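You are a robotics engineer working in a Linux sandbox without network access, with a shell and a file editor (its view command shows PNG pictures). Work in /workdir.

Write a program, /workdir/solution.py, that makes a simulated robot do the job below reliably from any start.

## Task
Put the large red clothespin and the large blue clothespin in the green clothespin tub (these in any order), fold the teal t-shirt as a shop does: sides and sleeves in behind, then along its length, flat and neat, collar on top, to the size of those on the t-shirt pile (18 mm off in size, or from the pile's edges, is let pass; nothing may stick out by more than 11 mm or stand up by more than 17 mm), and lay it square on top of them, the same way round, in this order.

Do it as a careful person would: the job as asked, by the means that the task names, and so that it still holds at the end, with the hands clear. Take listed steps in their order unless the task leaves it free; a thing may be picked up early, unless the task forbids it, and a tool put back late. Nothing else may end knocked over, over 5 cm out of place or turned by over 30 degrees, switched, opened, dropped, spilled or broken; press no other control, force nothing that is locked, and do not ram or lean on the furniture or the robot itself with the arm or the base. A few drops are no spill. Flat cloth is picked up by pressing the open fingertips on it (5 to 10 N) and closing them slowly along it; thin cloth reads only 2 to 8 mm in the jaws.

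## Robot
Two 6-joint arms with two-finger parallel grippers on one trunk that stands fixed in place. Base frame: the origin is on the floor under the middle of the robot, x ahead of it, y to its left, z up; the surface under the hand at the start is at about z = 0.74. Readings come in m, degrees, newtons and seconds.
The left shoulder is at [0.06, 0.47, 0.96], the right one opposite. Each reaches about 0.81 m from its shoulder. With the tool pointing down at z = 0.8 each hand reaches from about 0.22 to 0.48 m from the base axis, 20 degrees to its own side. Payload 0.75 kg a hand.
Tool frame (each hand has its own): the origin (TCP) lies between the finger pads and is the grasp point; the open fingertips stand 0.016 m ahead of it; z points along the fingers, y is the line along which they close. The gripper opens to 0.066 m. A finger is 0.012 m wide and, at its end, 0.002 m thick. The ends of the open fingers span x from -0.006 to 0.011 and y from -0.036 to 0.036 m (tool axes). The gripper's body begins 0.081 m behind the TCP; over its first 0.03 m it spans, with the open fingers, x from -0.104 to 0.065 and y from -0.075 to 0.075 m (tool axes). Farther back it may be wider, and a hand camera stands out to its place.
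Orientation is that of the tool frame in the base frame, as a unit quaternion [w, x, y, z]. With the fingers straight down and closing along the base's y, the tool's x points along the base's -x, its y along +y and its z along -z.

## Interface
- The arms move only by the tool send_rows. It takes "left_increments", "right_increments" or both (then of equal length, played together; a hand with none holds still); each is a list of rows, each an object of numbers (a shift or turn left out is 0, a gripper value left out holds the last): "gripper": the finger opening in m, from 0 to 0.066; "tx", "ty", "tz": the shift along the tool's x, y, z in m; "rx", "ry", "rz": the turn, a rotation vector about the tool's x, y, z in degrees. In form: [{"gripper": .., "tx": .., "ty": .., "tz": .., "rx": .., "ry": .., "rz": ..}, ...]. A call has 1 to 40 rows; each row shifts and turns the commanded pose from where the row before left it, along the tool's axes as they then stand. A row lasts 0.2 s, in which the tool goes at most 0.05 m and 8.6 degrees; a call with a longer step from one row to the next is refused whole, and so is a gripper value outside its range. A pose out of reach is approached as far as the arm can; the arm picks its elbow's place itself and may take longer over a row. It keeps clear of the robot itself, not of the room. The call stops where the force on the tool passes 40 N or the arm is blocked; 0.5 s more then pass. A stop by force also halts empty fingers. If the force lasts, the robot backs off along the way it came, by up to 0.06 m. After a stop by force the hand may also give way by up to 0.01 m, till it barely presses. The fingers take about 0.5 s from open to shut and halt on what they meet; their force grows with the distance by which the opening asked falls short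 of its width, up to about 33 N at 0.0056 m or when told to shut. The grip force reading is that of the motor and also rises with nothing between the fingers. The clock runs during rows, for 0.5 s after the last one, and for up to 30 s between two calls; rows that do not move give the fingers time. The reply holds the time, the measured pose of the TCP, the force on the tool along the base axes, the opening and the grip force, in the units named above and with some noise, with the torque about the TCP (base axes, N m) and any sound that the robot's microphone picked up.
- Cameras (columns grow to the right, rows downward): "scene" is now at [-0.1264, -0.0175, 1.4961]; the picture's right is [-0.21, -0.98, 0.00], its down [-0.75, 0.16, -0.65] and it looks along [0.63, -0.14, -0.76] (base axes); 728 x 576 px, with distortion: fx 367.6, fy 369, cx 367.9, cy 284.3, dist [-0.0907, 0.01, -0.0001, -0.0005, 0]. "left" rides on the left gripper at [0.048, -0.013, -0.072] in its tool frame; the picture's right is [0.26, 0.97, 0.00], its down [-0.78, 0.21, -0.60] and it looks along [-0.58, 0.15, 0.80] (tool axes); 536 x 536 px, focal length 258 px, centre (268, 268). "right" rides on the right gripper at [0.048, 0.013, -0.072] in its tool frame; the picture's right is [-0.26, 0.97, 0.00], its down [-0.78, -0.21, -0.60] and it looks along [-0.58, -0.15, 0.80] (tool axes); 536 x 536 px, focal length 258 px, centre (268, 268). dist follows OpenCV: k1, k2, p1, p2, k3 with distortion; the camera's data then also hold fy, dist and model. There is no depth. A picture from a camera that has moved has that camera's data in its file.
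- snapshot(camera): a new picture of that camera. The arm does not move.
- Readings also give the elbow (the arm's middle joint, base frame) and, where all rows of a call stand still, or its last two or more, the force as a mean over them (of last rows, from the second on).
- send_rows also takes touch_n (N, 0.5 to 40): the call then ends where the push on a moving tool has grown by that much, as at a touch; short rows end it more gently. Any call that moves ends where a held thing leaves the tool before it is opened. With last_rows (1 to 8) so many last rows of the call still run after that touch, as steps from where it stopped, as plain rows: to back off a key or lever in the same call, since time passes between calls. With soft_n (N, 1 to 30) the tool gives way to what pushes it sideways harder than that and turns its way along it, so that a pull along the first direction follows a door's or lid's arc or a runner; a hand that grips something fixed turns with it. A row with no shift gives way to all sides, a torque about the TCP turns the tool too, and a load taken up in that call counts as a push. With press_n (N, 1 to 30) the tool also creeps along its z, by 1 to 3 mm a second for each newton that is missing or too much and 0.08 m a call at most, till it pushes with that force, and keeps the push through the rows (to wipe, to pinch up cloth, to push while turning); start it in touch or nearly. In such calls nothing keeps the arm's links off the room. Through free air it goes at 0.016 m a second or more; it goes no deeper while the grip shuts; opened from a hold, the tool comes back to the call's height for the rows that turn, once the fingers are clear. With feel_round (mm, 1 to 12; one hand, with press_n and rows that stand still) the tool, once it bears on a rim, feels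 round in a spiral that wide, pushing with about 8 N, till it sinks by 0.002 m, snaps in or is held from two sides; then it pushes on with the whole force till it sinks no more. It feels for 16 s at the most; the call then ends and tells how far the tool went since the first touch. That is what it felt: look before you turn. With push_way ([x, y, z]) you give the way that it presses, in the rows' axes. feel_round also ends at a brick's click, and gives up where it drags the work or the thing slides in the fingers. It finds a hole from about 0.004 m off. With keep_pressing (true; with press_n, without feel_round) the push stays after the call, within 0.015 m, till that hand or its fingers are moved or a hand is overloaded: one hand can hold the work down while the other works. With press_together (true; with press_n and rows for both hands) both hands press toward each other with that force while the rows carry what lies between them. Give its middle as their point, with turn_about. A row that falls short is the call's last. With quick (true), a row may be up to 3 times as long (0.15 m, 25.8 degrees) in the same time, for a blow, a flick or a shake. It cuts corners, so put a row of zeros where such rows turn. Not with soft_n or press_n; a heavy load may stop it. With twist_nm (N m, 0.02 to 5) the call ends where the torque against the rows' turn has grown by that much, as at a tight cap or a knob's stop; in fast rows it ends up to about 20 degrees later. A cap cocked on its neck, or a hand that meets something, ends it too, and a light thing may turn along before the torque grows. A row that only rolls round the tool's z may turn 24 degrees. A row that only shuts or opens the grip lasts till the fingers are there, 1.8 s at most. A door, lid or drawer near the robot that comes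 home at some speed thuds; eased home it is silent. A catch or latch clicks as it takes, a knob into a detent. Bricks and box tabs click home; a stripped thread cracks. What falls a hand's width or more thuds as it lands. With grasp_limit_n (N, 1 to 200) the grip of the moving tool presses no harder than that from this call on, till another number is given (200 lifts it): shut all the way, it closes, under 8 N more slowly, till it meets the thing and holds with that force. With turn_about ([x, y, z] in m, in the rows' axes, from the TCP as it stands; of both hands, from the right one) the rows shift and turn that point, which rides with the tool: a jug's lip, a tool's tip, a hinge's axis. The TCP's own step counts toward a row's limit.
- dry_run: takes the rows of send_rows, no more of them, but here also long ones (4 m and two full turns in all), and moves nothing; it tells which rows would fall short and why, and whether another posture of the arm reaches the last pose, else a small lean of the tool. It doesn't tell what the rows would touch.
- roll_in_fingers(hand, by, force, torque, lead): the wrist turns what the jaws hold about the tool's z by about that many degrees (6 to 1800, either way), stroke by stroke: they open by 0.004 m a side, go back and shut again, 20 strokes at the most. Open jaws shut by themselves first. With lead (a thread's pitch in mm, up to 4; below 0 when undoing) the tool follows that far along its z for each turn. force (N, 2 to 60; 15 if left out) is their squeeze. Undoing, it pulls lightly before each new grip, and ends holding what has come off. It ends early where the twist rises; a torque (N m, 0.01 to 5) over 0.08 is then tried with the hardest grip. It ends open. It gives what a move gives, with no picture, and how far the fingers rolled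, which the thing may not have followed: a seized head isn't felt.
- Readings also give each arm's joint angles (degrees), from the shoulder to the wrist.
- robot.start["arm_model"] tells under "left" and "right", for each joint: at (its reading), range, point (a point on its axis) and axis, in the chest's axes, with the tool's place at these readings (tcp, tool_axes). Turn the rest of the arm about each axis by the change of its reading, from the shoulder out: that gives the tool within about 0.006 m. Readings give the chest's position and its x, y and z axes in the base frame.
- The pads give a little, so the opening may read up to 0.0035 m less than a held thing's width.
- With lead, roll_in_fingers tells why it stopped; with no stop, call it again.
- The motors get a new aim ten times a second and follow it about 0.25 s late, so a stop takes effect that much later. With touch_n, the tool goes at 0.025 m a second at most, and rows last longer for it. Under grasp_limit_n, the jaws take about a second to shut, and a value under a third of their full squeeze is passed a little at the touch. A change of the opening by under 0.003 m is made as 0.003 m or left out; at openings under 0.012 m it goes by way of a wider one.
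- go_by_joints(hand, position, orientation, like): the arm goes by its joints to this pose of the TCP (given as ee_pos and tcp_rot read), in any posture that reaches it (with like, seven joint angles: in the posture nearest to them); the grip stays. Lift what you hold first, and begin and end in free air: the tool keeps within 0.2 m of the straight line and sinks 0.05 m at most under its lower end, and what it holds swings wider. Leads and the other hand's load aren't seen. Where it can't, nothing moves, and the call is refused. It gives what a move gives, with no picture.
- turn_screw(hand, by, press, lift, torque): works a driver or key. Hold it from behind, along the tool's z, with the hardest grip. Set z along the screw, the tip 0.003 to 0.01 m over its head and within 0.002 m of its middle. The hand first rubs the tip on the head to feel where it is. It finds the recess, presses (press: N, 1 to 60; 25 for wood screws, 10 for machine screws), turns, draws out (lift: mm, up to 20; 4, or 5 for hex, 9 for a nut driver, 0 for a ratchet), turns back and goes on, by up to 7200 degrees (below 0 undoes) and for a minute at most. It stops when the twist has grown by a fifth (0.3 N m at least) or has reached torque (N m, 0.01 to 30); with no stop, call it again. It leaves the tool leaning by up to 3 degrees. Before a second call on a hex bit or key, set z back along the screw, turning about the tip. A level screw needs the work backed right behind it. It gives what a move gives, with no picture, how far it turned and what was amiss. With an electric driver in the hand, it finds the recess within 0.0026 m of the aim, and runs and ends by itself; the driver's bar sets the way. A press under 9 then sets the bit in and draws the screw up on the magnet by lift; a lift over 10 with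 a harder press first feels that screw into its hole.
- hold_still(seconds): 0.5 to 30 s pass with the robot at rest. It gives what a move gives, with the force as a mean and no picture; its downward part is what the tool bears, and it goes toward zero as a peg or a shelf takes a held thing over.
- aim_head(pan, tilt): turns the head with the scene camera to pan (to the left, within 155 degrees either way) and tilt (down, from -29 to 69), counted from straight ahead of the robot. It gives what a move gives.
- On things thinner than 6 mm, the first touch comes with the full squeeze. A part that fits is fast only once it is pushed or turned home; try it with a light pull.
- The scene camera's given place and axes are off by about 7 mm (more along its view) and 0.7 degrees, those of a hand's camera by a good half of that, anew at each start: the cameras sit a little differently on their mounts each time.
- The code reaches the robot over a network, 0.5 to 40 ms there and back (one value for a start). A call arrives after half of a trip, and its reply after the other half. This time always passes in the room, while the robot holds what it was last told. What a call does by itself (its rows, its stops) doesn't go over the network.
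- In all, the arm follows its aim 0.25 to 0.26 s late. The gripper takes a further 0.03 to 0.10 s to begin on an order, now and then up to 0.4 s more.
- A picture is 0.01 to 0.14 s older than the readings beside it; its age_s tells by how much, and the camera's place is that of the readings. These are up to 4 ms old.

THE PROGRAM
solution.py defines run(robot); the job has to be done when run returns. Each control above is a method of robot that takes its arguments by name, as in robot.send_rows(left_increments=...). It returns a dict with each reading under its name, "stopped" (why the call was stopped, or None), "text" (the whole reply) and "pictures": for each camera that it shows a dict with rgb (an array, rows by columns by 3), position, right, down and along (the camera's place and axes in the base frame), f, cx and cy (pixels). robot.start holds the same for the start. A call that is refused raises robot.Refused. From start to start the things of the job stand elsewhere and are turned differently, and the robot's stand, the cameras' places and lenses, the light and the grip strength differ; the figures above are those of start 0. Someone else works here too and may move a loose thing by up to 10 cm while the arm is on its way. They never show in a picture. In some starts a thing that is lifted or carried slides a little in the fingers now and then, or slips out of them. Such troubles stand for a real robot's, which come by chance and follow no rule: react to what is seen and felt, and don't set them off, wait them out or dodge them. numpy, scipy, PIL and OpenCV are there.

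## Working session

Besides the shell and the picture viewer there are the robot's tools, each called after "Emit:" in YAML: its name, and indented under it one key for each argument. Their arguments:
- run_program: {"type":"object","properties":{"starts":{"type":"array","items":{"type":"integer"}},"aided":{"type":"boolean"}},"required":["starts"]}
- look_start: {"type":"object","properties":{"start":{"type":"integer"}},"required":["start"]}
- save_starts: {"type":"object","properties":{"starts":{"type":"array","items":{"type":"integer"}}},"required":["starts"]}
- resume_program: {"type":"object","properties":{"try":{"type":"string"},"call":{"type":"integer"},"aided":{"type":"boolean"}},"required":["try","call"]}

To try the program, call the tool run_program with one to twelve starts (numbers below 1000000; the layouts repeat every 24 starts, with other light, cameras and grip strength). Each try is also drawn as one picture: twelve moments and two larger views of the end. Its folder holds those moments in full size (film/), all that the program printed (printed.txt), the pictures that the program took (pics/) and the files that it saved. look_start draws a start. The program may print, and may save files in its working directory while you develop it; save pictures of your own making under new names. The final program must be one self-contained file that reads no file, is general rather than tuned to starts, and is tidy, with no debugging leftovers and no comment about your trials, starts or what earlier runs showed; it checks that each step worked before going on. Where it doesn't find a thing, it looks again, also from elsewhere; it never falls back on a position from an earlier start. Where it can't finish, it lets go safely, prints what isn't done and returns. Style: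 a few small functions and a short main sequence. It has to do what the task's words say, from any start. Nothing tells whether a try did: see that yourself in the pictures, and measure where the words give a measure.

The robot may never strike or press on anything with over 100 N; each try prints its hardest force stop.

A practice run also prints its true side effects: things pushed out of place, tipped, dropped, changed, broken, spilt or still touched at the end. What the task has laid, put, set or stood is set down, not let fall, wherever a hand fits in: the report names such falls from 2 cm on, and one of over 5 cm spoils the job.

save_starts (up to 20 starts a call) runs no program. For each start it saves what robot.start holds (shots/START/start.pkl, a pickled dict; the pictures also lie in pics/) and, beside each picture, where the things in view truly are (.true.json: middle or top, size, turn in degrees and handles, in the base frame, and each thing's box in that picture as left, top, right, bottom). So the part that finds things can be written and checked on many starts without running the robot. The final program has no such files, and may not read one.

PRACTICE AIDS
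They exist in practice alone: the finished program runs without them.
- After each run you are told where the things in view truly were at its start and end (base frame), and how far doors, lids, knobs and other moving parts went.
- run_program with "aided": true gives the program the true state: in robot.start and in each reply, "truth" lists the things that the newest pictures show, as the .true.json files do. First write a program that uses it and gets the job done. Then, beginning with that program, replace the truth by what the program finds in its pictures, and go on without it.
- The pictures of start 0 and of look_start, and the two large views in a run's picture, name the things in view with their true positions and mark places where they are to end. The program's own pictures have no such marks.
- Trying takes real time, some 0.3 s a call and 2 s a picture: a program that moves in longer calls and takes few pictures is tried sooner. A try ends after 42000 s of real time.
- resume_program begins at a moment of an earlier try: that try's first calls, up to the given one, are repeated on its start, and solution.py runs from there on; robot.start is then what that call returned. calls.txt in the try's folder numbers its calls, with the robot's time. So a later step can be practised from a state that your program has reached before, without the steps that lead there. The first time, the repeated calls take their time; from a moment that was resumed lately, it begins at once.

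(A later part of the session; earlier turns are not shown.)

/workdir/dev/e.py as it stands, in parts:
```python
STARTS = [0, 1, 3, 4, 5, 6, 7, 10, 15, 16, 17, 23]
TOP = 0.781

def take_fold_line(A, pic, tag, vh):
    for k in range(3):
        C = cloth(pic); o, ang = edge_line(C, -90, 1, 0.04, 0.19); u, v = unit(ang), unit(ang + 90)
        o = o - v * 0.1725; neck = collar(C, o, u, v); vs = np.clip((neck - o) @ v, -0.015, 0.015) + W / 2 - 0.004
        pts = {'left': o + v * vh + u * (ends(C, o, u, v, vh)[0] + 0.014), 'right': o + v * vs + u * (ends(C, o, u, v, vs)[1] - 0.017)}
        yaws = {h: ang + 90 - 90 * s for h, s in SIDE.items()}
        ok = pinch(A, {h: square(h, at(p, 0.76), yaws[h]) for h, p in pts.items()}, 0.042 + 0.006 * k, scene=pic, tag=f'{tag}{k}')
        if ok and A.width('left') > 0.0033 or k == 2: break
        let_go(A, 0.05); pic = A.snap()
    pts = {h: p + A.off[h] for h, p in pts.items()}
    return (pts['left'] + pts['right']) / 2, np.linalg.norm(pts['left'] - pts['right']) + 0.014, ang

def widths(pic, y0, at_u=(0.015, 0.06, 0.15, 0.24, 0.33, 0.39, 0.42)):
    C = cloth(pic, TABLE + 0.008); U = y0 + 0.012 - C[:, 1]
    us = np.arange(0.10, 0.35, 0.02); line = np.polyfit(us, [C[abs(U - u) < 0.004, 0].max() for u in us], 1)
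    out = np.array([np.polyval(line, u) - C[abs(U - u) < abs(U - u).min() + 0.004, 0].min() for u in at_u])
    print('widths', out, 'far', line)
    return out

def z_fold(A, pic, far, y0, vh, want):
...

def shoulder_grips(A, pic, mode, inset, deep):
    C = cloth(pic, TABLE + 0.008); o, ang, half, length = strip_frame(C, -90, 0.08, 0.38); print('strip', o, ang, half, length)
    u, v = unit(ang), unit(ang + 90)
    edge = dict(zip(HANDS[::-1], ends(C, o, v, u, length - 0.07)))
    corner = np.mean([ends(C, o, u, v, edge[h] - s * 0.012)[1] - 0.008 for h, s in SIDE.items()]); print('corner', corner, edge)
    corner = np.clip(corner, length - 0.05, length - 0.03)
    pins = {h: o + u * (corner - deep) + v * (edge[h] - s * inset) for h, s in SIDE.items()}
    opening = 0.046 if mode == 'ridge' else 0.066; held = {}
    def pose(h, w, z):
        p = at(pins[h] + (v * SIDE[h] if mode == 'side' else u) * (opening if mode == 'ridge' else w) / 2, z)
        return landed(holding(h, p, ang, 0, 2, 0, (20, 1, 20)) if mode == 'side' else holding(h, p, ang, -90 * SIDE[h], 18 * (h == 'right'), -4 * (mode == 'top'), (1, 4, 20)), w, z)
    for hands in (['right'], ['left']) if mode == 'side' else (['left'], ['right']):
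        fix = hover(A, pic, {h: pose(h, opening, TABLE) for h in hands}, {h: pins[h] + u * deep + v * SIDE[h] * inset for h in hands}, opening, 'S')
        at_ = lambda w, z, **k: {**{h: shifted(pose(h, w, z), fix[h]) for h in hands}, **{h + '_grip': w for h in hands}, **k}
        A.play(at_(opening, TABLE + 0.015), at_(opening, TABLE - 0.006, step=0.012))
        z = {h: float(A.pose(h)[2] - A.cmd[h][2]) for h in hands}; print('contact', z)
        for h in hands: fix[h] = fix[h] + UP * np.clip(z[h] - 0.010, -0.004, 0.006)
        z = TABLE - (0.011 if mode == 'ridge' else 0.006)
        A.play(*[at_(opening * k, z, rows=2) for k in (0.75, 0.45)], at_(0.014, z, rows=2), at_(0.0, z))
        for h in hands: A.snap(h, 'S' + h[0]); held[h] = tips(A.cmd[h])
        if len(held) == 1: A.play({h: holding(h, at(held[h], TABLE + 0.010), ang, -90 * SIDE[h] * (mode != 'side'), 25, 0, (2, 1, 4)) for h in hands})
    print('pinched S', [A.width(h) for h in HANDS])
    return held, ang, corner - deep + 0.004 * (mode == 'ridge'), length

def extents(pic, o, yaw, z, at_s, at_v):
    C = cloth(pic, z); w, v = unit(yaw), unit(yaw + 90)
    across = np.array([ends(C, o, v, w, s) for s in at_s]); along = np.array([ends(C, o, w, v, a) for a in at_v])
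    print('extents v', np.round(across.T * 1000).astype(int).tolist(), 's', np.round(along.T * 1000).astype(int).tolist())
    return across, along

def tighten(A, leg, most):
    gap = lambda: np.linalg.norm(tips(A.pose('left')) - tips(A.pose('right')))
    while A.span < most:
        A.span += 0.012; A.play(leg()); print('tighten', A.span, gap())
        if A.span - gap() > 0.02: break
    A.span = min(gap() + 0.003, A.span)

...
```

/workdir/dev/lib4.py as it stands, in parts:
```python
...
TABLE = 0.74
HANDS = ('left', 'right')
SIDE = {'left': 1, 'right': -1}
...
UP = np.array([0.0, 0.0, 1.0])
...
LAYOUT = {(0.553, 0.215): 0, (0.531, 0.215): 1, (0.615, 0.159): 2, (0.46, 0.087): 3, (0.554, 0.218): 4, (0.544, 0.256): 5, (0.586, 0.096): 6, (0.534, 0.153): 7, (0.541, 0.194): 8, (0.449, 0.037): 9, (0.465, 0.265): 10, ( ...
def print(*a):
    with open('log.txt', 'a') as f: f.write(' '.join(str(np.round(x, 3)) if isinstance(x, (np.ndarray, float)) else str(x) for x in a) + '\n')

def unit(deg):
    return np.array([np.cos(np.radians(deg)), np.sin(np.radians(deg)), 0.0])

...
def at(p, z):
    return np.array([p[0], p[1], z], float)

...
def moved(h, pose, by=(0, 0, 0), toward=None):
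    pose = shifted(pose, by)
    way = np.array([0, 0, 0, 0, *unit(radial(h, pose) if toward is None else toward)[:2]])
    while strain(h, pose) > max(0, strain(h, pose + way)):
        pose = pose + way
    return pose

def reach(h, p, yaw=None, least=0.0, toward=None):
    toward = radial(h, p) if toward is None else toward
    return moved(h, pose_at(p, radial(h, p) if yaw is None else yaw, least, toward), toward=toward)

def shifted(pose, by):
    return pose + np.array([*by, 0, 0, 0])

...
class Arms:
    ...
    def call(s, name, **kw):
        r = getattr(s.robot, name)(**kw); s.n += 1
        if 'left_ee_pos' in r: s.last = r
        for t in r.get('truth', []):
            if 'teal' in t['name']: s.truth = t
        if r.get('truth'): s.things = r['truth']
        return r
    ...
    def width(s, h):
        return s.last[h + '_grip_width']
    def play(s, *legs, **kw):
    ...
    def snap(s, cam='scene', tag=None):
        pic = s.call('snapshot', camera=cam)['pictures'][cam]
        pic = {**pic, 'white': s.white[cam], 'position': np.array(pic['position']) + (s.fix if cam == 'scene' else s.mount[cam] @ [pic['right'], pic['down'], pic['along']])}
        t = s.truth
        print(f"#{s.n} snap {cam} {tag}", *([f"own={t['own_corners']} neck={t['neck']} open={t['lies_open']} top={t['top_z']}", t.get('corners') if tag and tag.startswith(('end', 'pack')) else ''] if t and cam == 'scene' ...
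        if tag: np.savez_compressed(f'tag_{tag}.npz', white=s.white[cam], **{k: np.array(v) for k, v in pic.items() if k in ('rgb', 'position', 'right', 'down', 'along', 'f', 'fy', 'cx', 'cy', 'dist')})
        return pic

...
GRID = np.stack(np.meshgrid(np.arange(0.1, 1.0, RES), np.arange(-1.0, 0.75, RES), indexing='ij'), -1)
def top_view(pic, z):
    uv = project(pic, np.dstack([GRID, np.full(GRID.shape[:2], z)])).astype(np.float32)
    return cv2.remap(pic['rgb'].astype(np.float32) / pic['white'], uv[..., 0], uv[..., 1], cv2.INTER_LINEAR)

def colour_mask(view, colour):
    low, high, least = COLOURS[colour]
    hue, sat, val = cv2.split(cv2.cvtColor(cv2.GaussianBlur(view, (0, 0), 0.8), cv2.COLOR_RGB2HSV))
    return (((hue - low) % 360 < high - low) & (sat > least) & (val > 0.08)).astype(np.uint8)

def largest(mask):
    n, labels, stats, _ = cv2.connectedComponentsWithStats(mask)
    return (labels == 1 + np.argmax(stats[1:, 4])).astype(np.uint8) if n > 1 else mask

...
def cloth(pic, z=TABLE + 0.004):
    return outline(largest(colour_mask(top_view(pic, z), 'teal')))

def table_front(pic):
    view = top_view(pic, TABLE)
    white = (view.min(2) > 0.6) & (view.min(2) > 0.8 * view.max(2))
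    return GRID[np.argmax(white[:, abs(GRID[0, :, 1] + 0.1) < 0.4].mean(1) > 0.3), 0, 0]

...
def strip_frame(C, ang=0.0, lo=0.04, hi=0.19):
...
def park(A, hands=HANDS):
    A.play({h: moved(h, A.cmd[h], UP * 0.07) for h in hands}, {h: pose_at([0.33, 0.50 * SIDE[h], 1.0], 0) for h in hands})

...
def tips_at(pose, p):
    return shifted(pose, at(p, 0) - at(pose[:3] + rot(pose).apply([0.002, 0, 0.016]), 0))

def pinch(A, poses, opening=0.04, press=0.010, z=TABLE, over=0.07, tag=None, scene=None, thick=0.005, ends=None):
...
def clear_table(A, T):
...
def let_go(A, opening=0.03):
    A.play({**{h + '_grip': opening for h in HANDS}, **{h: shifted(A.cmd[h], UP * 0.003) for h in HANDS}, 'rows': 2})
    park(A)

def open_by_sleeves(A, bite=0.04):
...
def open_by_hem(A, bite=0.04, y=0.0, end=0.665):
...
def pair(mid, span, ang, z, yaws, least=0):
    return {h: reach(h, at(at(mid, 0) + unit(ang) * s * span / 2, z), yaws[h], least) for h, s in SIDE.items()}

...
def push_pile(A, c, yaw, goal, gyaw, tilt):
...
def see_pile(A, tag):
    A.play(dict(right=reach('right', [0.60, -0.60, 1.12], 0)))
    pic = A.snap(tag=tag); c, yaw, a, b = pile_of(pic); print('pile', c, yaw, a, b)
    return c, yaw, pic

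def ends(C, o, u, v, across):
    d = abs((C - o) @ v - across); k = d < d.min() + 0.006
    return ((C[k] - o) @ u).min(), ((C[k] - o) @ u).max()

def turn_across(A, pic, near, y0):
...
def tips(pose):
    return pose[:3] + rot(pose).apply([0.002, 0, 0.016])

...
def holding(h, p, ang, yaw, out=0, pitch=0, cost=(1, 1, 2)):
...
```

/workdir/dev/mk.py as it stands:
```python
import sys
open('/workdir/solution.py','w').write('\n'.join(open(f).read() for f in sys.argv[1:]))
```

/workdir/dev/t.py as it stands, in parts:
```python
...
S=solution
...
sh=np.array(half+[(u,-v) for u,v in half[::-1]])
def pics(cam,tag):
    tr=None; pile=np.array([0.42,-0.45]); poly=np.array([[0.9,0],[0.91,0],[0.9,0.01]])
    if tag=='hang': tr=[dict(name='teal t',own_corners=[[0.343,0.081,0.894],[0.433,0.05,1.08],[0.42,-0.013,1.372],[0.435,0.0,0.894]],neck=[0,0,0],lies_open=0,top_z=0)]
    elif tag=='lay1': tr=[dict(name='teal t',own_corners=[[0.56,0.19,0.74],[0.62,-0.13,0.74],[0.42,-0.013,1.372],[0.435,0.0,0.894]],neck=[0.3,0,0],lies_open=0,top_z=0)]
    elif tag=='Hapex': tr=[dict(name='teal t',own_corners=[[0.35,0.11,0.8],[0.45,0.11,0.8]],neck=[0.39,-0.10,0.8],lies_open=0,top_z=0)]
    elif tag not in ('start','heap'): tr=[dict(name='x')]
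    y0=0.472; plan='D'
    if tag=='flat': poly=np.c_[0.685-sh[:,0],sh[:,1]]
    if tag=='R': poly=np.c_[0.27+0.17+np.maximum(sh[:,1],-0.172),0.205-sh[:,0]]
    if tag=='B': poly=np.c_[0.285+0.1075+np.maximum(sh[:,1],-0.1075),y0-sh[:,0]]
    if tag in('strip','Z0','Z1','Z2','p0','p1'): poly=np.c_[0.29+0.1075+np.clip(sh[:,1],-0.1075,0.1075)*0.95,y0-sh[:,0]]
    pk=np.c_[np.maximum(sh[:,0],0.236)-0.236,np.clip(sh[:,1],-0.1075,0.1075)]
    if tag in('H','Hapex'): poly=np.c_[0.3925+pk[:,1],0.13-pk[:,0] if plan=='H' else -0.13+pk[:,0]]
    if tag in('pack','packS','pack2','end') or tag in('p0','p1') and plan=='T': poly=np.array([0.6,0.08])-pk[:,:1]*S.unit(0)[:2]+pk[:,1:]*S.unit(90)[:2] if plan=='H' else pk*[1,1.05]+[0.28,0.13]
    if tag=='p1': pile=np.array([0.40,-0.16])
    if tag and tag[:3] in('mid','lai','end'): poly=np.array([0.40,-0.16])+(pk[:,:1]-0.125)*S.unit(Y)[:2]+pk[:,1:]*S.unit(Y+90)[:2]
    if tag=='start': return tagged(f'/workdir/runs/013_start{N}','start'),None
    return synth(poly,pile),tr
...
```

```bash
cd /workdir; cp dev/e.py dev/e018.py; python3 - <<'E'
src=open('dev/e018.py').read()
def part(name):
    i=src.index('def '+name+'('); j=src.find('\ndef ',i+1); k=src.find('\n# mode',i+1)
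    return src[i:min(x for x in (j,k) if x>0)].rstrip()+'\n\n'
new='''STARTS = [0, 1, 3, 4, 5, 6, 7, 10, 15, 16, 17, 23]
TOP = 0.781

'''+part('take_fold_line')+part('widths')+'''def z_fold(A, pic, far, y0, vh=0.096):
    m, span, ang = take_fold_line(A, pic, 'Z', vh); yaws = {'left': -90, 'right': 90}
    home = {'left': [far - (W / 2 - vh), y0], 'right': [far, y0 - span]}
    e = {'left': -0.158, 'right': -0.174}
    leg = lambda k, x, z, step=0.03: {**{h: reach(h, at(home[h], 0.756 + z) + [k * e[h] + x, 0, 0], yaws[h]) for h in HANDS}, 'step': step}
    A.play({**pair([m[0] - 0.04, m[1]], span, ang + 180, 0.90, yaws), 'step': 0.035}, leg(0, -0.05, 0.39, 0.04), leg(1, 0.17, 0.41), dict(rows=2),
           leg(1, 0.13, 0.385, 0.025), leg(1, 0.08, 0.355, 0.025), leg(1, 0, 0.275), leg(1, -0.085, 0.195), leg(1, -0.07, 0.165),
           leg(0.2, -0.085, 0.10), leg(0, -0.06, 0.05, 0.02), leg(0, 0, 0.012, 0.02))
    let_go(A, 0.022)
    pic = A.snap(tag='strip'); widths(pic, y0)
    return pic

GRIPS = {'along': (0.018, 0.044), 'across': (0.012, 0.042), 'deep': (0.026, 0.066)}

def take_edges(A, pic, along, kind, tag):
    C = cloth(pic, TABLE + 0.008); o, ang, half, length = strip_frame(C, -90, 0.04, 0.25); print('strip', o, ang, half, length)
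    u, v = unit(ang), unit(ang + 90); along %= length; inset, opening = GRIPS[kind]
    edge = dict(zip(HANDS[::-1], ends(C, o, v, u, along)))
    yaws = {h: ang + 180 - 90 * s - 90 * (kind != 'along') for h, s in SIDE.items()}
    pose = lambda h, p: reach(h, p, yaws[h], toward=ang + 90 - 90 * SIDE[h])
    pts = {h: at(o + u * along + v * (edge[h] - s * inset), 0.76) for h, s in SIDE.items()}
    pinch(A, {h: reach(h, p, yaws[h]) if kind == 'along' else pose(h, p) for h, p in pts.items()}, opening, scene=pic, tag=tag, thick=0.008)
    held = {h: tips(A.cmd[h]) + v * s * 0.003 for h, s in SIDE.items()}
    def leg(s, z, step=0.02):
        goal = {h: at(p - u * s, TABLE + z + 0.016) for h, p in held.items()}
        return {**{h: moved(h, tips_at(pose(h, p), p), toward=ang + 90 - 90 * SIDE[h]) for h, p in goal.items()}, 'step': step}
    return leg, along

def tuck_hem(A, pic, d, kind):
    leg, _ = take_edges(A, pic, d + 0.015 * (kind != 'along'), kind, 'K')
    A.play(leg(-0.02, 0.06, 0.025), leg(-d - 0.005, d + 0.025, 0.025), dict(rows=1)); A.snap(tag='Khang')
    A.play(leg(-d - 0.005, d + 0.005), leg(-0.75 * d, 0.8 * d), leg(-0.35 * d, 0.47 * d), leg(0.0, 0.025), leg(0.012, 0.01))
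    let_go(A, 0.024)
    return A.snap(tag='tuck')

def roll_under(A, pic, kind, h, high):
    leg, along = take_edges(A, pic, -0.25 if kind == 'along' else -0.235, kind, 'M')
    along -= 0.015 * (kind != 'along')
    if high:
        end = 2 * along - high * 0.85; first = leg(0, high, 0.025), leg(0.1, high, 0.025)
    else:
        end = 2 * along + 0.015; first = leg(0.015, h), leg(0.09, h)
    print('roll', along, end)
    A.play(*first); A.snap(tag='M1')
    A.play(leg(end - 0.1, h)); A.snap(tag='M2')
    A.play(leg(end - 0.025, min(h, 0.035)), leg(end, 0.014)); A.snap(tag='M3')
    let_go(A, 0.026)
    return A.snap(tag='pack')

'''+part('shoulder_grips').replace('0.08, 0.38','0.03, 0.16')+part('extents')+part('tighten')+'''def lay_packet(A, held, ang, hang, c, yaw, mode):
    m = (held['left'] + held['right']) / 2; sideways = mode == 'side'; A.span = (held['left'] - held['right']) @ unit(ang + 90) + (0 if sideways else 0.008)
    w, v = unit(yaw), unit(yaw + 90); o = c - w * L / 2; u = unit(ang); print('hang', hang, 'span', A.span)
    def carry(p, z, to, out, pitch, step=0.03):
        return {**{h: holding(h, at(p, z) + unit(to + 90) * s * A.span / 2, to, 0 if sideways else -90 * s, out, pitch) for h, s in SIDE.items()}, 'step': step}
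    up, down = ((62, 50), (52, 25)) if sideways else ((20, 25), (20, 0))
    leg = lambda s, h, lean, step=0.022: carry(o + w * s, TOP + h, yaw, *lean, step)
    A.play(carry(m - u * 0.015, 0.81, ang, 22, 10, 0.02)); A.snap(tag='up')
    A.play(carry(m - u * 0.07, TABLE + 0.16, ang, 25, 25), carry(m - u * 0.13, TABLE + hang + 0.01, ang, 25, 30), carry(m - u * 0.13, TOP + hang + 0.04, ang, 25, 30),
           carry([0.40, 0.02], TOP + hang + 0.045, -40, *up, 0.035), leg(0.0, hang + 0.04, up, 0.03), dict(rows=1))
    if sideways: tighten(A, lambda: leg(0.0, hang + 0.04, up), 0.175)
    A.snap(tag='hang0'); A.snap('right', 'hangr')
    A.play(leg(0.005, hang, up), leg(0.35 * hang, 0.78 * hang, up), leg(0.7 * hang, 0.5 * hang, down), leg(hang - 0.02, 0.045, down), leg(hang, 0.02, (down[0], down[1] * 0.5), 0.012))
    extents(A.snap(tag='laid0'), o, yaw, TOP + 0.015, (0.03, 0.07, 0.11), (-0.06, 0, 0.06))
    if sideways:
        A.play({**{h: shifted(A.cmd[h], UP * 0.003) for h in HANDS}, 'left_grip': 0.02, 'right_grip': 0.02, 'rows': 2},
               {**{h: shifted(A.cmd[h], UP * 0.008 + v * s * ((W - A.span) / 2 + 0.015)) for h, s in SIDE.items()}, 'step': 0.012})
    else:
        out = lambda s, h: {**leg(hang + s, h, (down[0], down[1] * 0.5), 0.012), 'left_grip': 0.028, 'right_grip': 0.028}
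        A.play({**out(0.012, 0.024), 'rows': 2}, out(0.06, 0.04))
    park(A)
    return o

# y0, tuck, its grip, second grip, height, first lift, carrying grip
VARIANTS = [(0.125, 0, '', 'across', 0.09, 0.11, 'top'), (0.18, 0.1, 'along', 'across', 0.035, 0, 'side'), (0.18, 0.1, 'across', 'across', 0.065, 0, 'top'), (0.18, 0.1, 'along', 'deep', 0.035, 0, 'top'),
            (0.18, 0.1, 'across', 'deep', 0.065, 0, 'side'), (0.125, 0, '', 'deep', 0.09, 0.11, 'side'), (0.13, 0, '', 'across', 0.07, 0.15, 'side'), (0.21, 0.11, 'along', 'along', 0.045, 0, 'top'),
            (0.18, 0.1, 'along', 'across', 0.10, 0, 'side'), (0.17, 0.09, 'along', 'across', 0.02, 0, 'top'), (0.13, 0, '', 'deep', 0.07, 0.15, 'top'), (0.18, 0.1, 'along', 'deep', 0.10, 0, 'side')]

def run(robot):
    A = Arms(robot); A.off = {}
    T = {t['name']: t for t in robot.start['truth']}
    k = STARTS.index(LAYOUT[tuple(T['peg tub']['top'][:2])])
    y0, d, first, second, h, high, mode = VARIANTS[k]; print('variant', VARIANTS[k])
    A.call('aim_head', pan=0, tilt=46)
    park(A)
    pic = A.snap(tag='start'); view = top_view(pic, 0.752); front = table_front(pic)
    seen = [GRID[largest(colour_mask(view, c) * (GRID[..., 1] < 0.42) * (GRID[..., 1] > -0.1)) > 0].mean(0) for c in ('red', 'blue')]
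    A.fix = at(np.mean([T[f'large {c} clothespin']['centre'][:2] for c in ('red', 'blue')], 0) - np.mean(seen, 0), 0); print('fix', A.fix, 'front', front)
    near = max(0.285, front + A.fix[0] + 0.025)
    clear_table(A, T); park(A, ['left'])
    open_by_sleeves(A)
    pic = open_by_hem(A)
    pic = turn_across(A, pic, near, 0.19)
    pic = z_fold(A, pic, near + 0.205, y0)
    if d: pic = tuck_hem(A, pic, d, first)
    pic = roll_under(A, pic, second, h, high)
    C = cloth(pic, TABLE + 0.012); o, ang, half, length = strip_frame(C, -90, 0.03, 0.16); print('packet', o, ang, half, length)
    extents(pic, o, ang, TABLE + 0.012, (0.02, 0.06, 0.11, 0.16, 0.19), (-0.09, -0.055, 0, 0.055, 0.09))
    left = C[:, 1].min() - 0.02
    c, yaw, pic = see_pile(A, 'p0')
    for i in range(2):
        goal = np.array([near + 0.115, min(left - 0.134, -0.16), 0])
        if abs(c[1] - goal[1]) < 0.02: break
        push_pile(A, c, yaw, goal, 12, 15)
        c, yaw, pic = see_pile(A, 'p1')
    grips, ang, hang, length = shoulder_grips(A, pic, mode, *((0.035, 0.03) if mode == 'side' else (0.022, 0.035)))
    if min(A.width(h) for h in HANDS) < 0.001: return
    o = lay_packet(A, grips, ang, hang, c, yaw, mode)
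    extents(A.snap(tag='end'), o, yaw, TOP + 0.015, (0.03, 0.08, 0.13, 0.18), (-0.09, -0.055, 0, 0.055, 0.09))
    A.play(dict(right=reach('right', at(c - unit(yaw) * 0.10, 0.95), yaw), right_grip=0.066)); A.snap('right', 'endr')
'''
open('dev/e.py','w').write(new)
t=open('dev/t.py').read()
t=t.replace("y0=0.472; plan='D'","y0=S.VARIANTS[K][0]+0.012; plan='D'; d=S.VARIANTS[K][1]")
t=t.replace("    if tag=='p1': pile","    if tag=='tuck': poly=np.c_[0.29+0.1075+np.clip(sh[:,1],-0.1075,0.1075)*0.95,y0+0.012-np.maximum(sh[:,0],d)]\n    if tag in('pack','p0','p1'): poly=np.c_[0.3975+pk[:,1]*0.95,0.21-pk[:,0]]\n    if tag=='p1': pile")
t=t.replace("pile=np.array([0.40,-0.16])\n","pile=np.array([0.40,-0.19])\n")
open('dev/t.py','w').write(t)
E
python3 dev/mk.py dev/lib4.py dev/e.py; mkdir -p /tmp/w; cd /tmp/w; rm -f log.txt; python3 /workdir/dev/t.py 0 1 2 7 9 2>&1 | awk '{k=$1" "$2; if (k!=p) print; p=k}' | head -70
```

```text
LOW left [ 0.481 -0.085  0.774] 0.741
LOW right [0.301 0.249 0.77 ] 0.733
0 170.6
WRIST right [ 0.326 -0.14   1.014] [-162.    8. -161.] t 167.9
WRIST left [ 0.423 -0.038  0.821] [-36.  11. -30.] t 181.1
1 188.0
2 184.4
WRIST right [0.305 0.21  0.793] [  70.   23. -172.] t 133.1
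LOW right [0.305 0.236 0.781] 0.738
WRIST right [0.308 0.158 0.862] [106.  27. 171.] t 135.9
7 191.4
LOW right [0.301 0.24  0.77 ] 0.738
9 187.4
```

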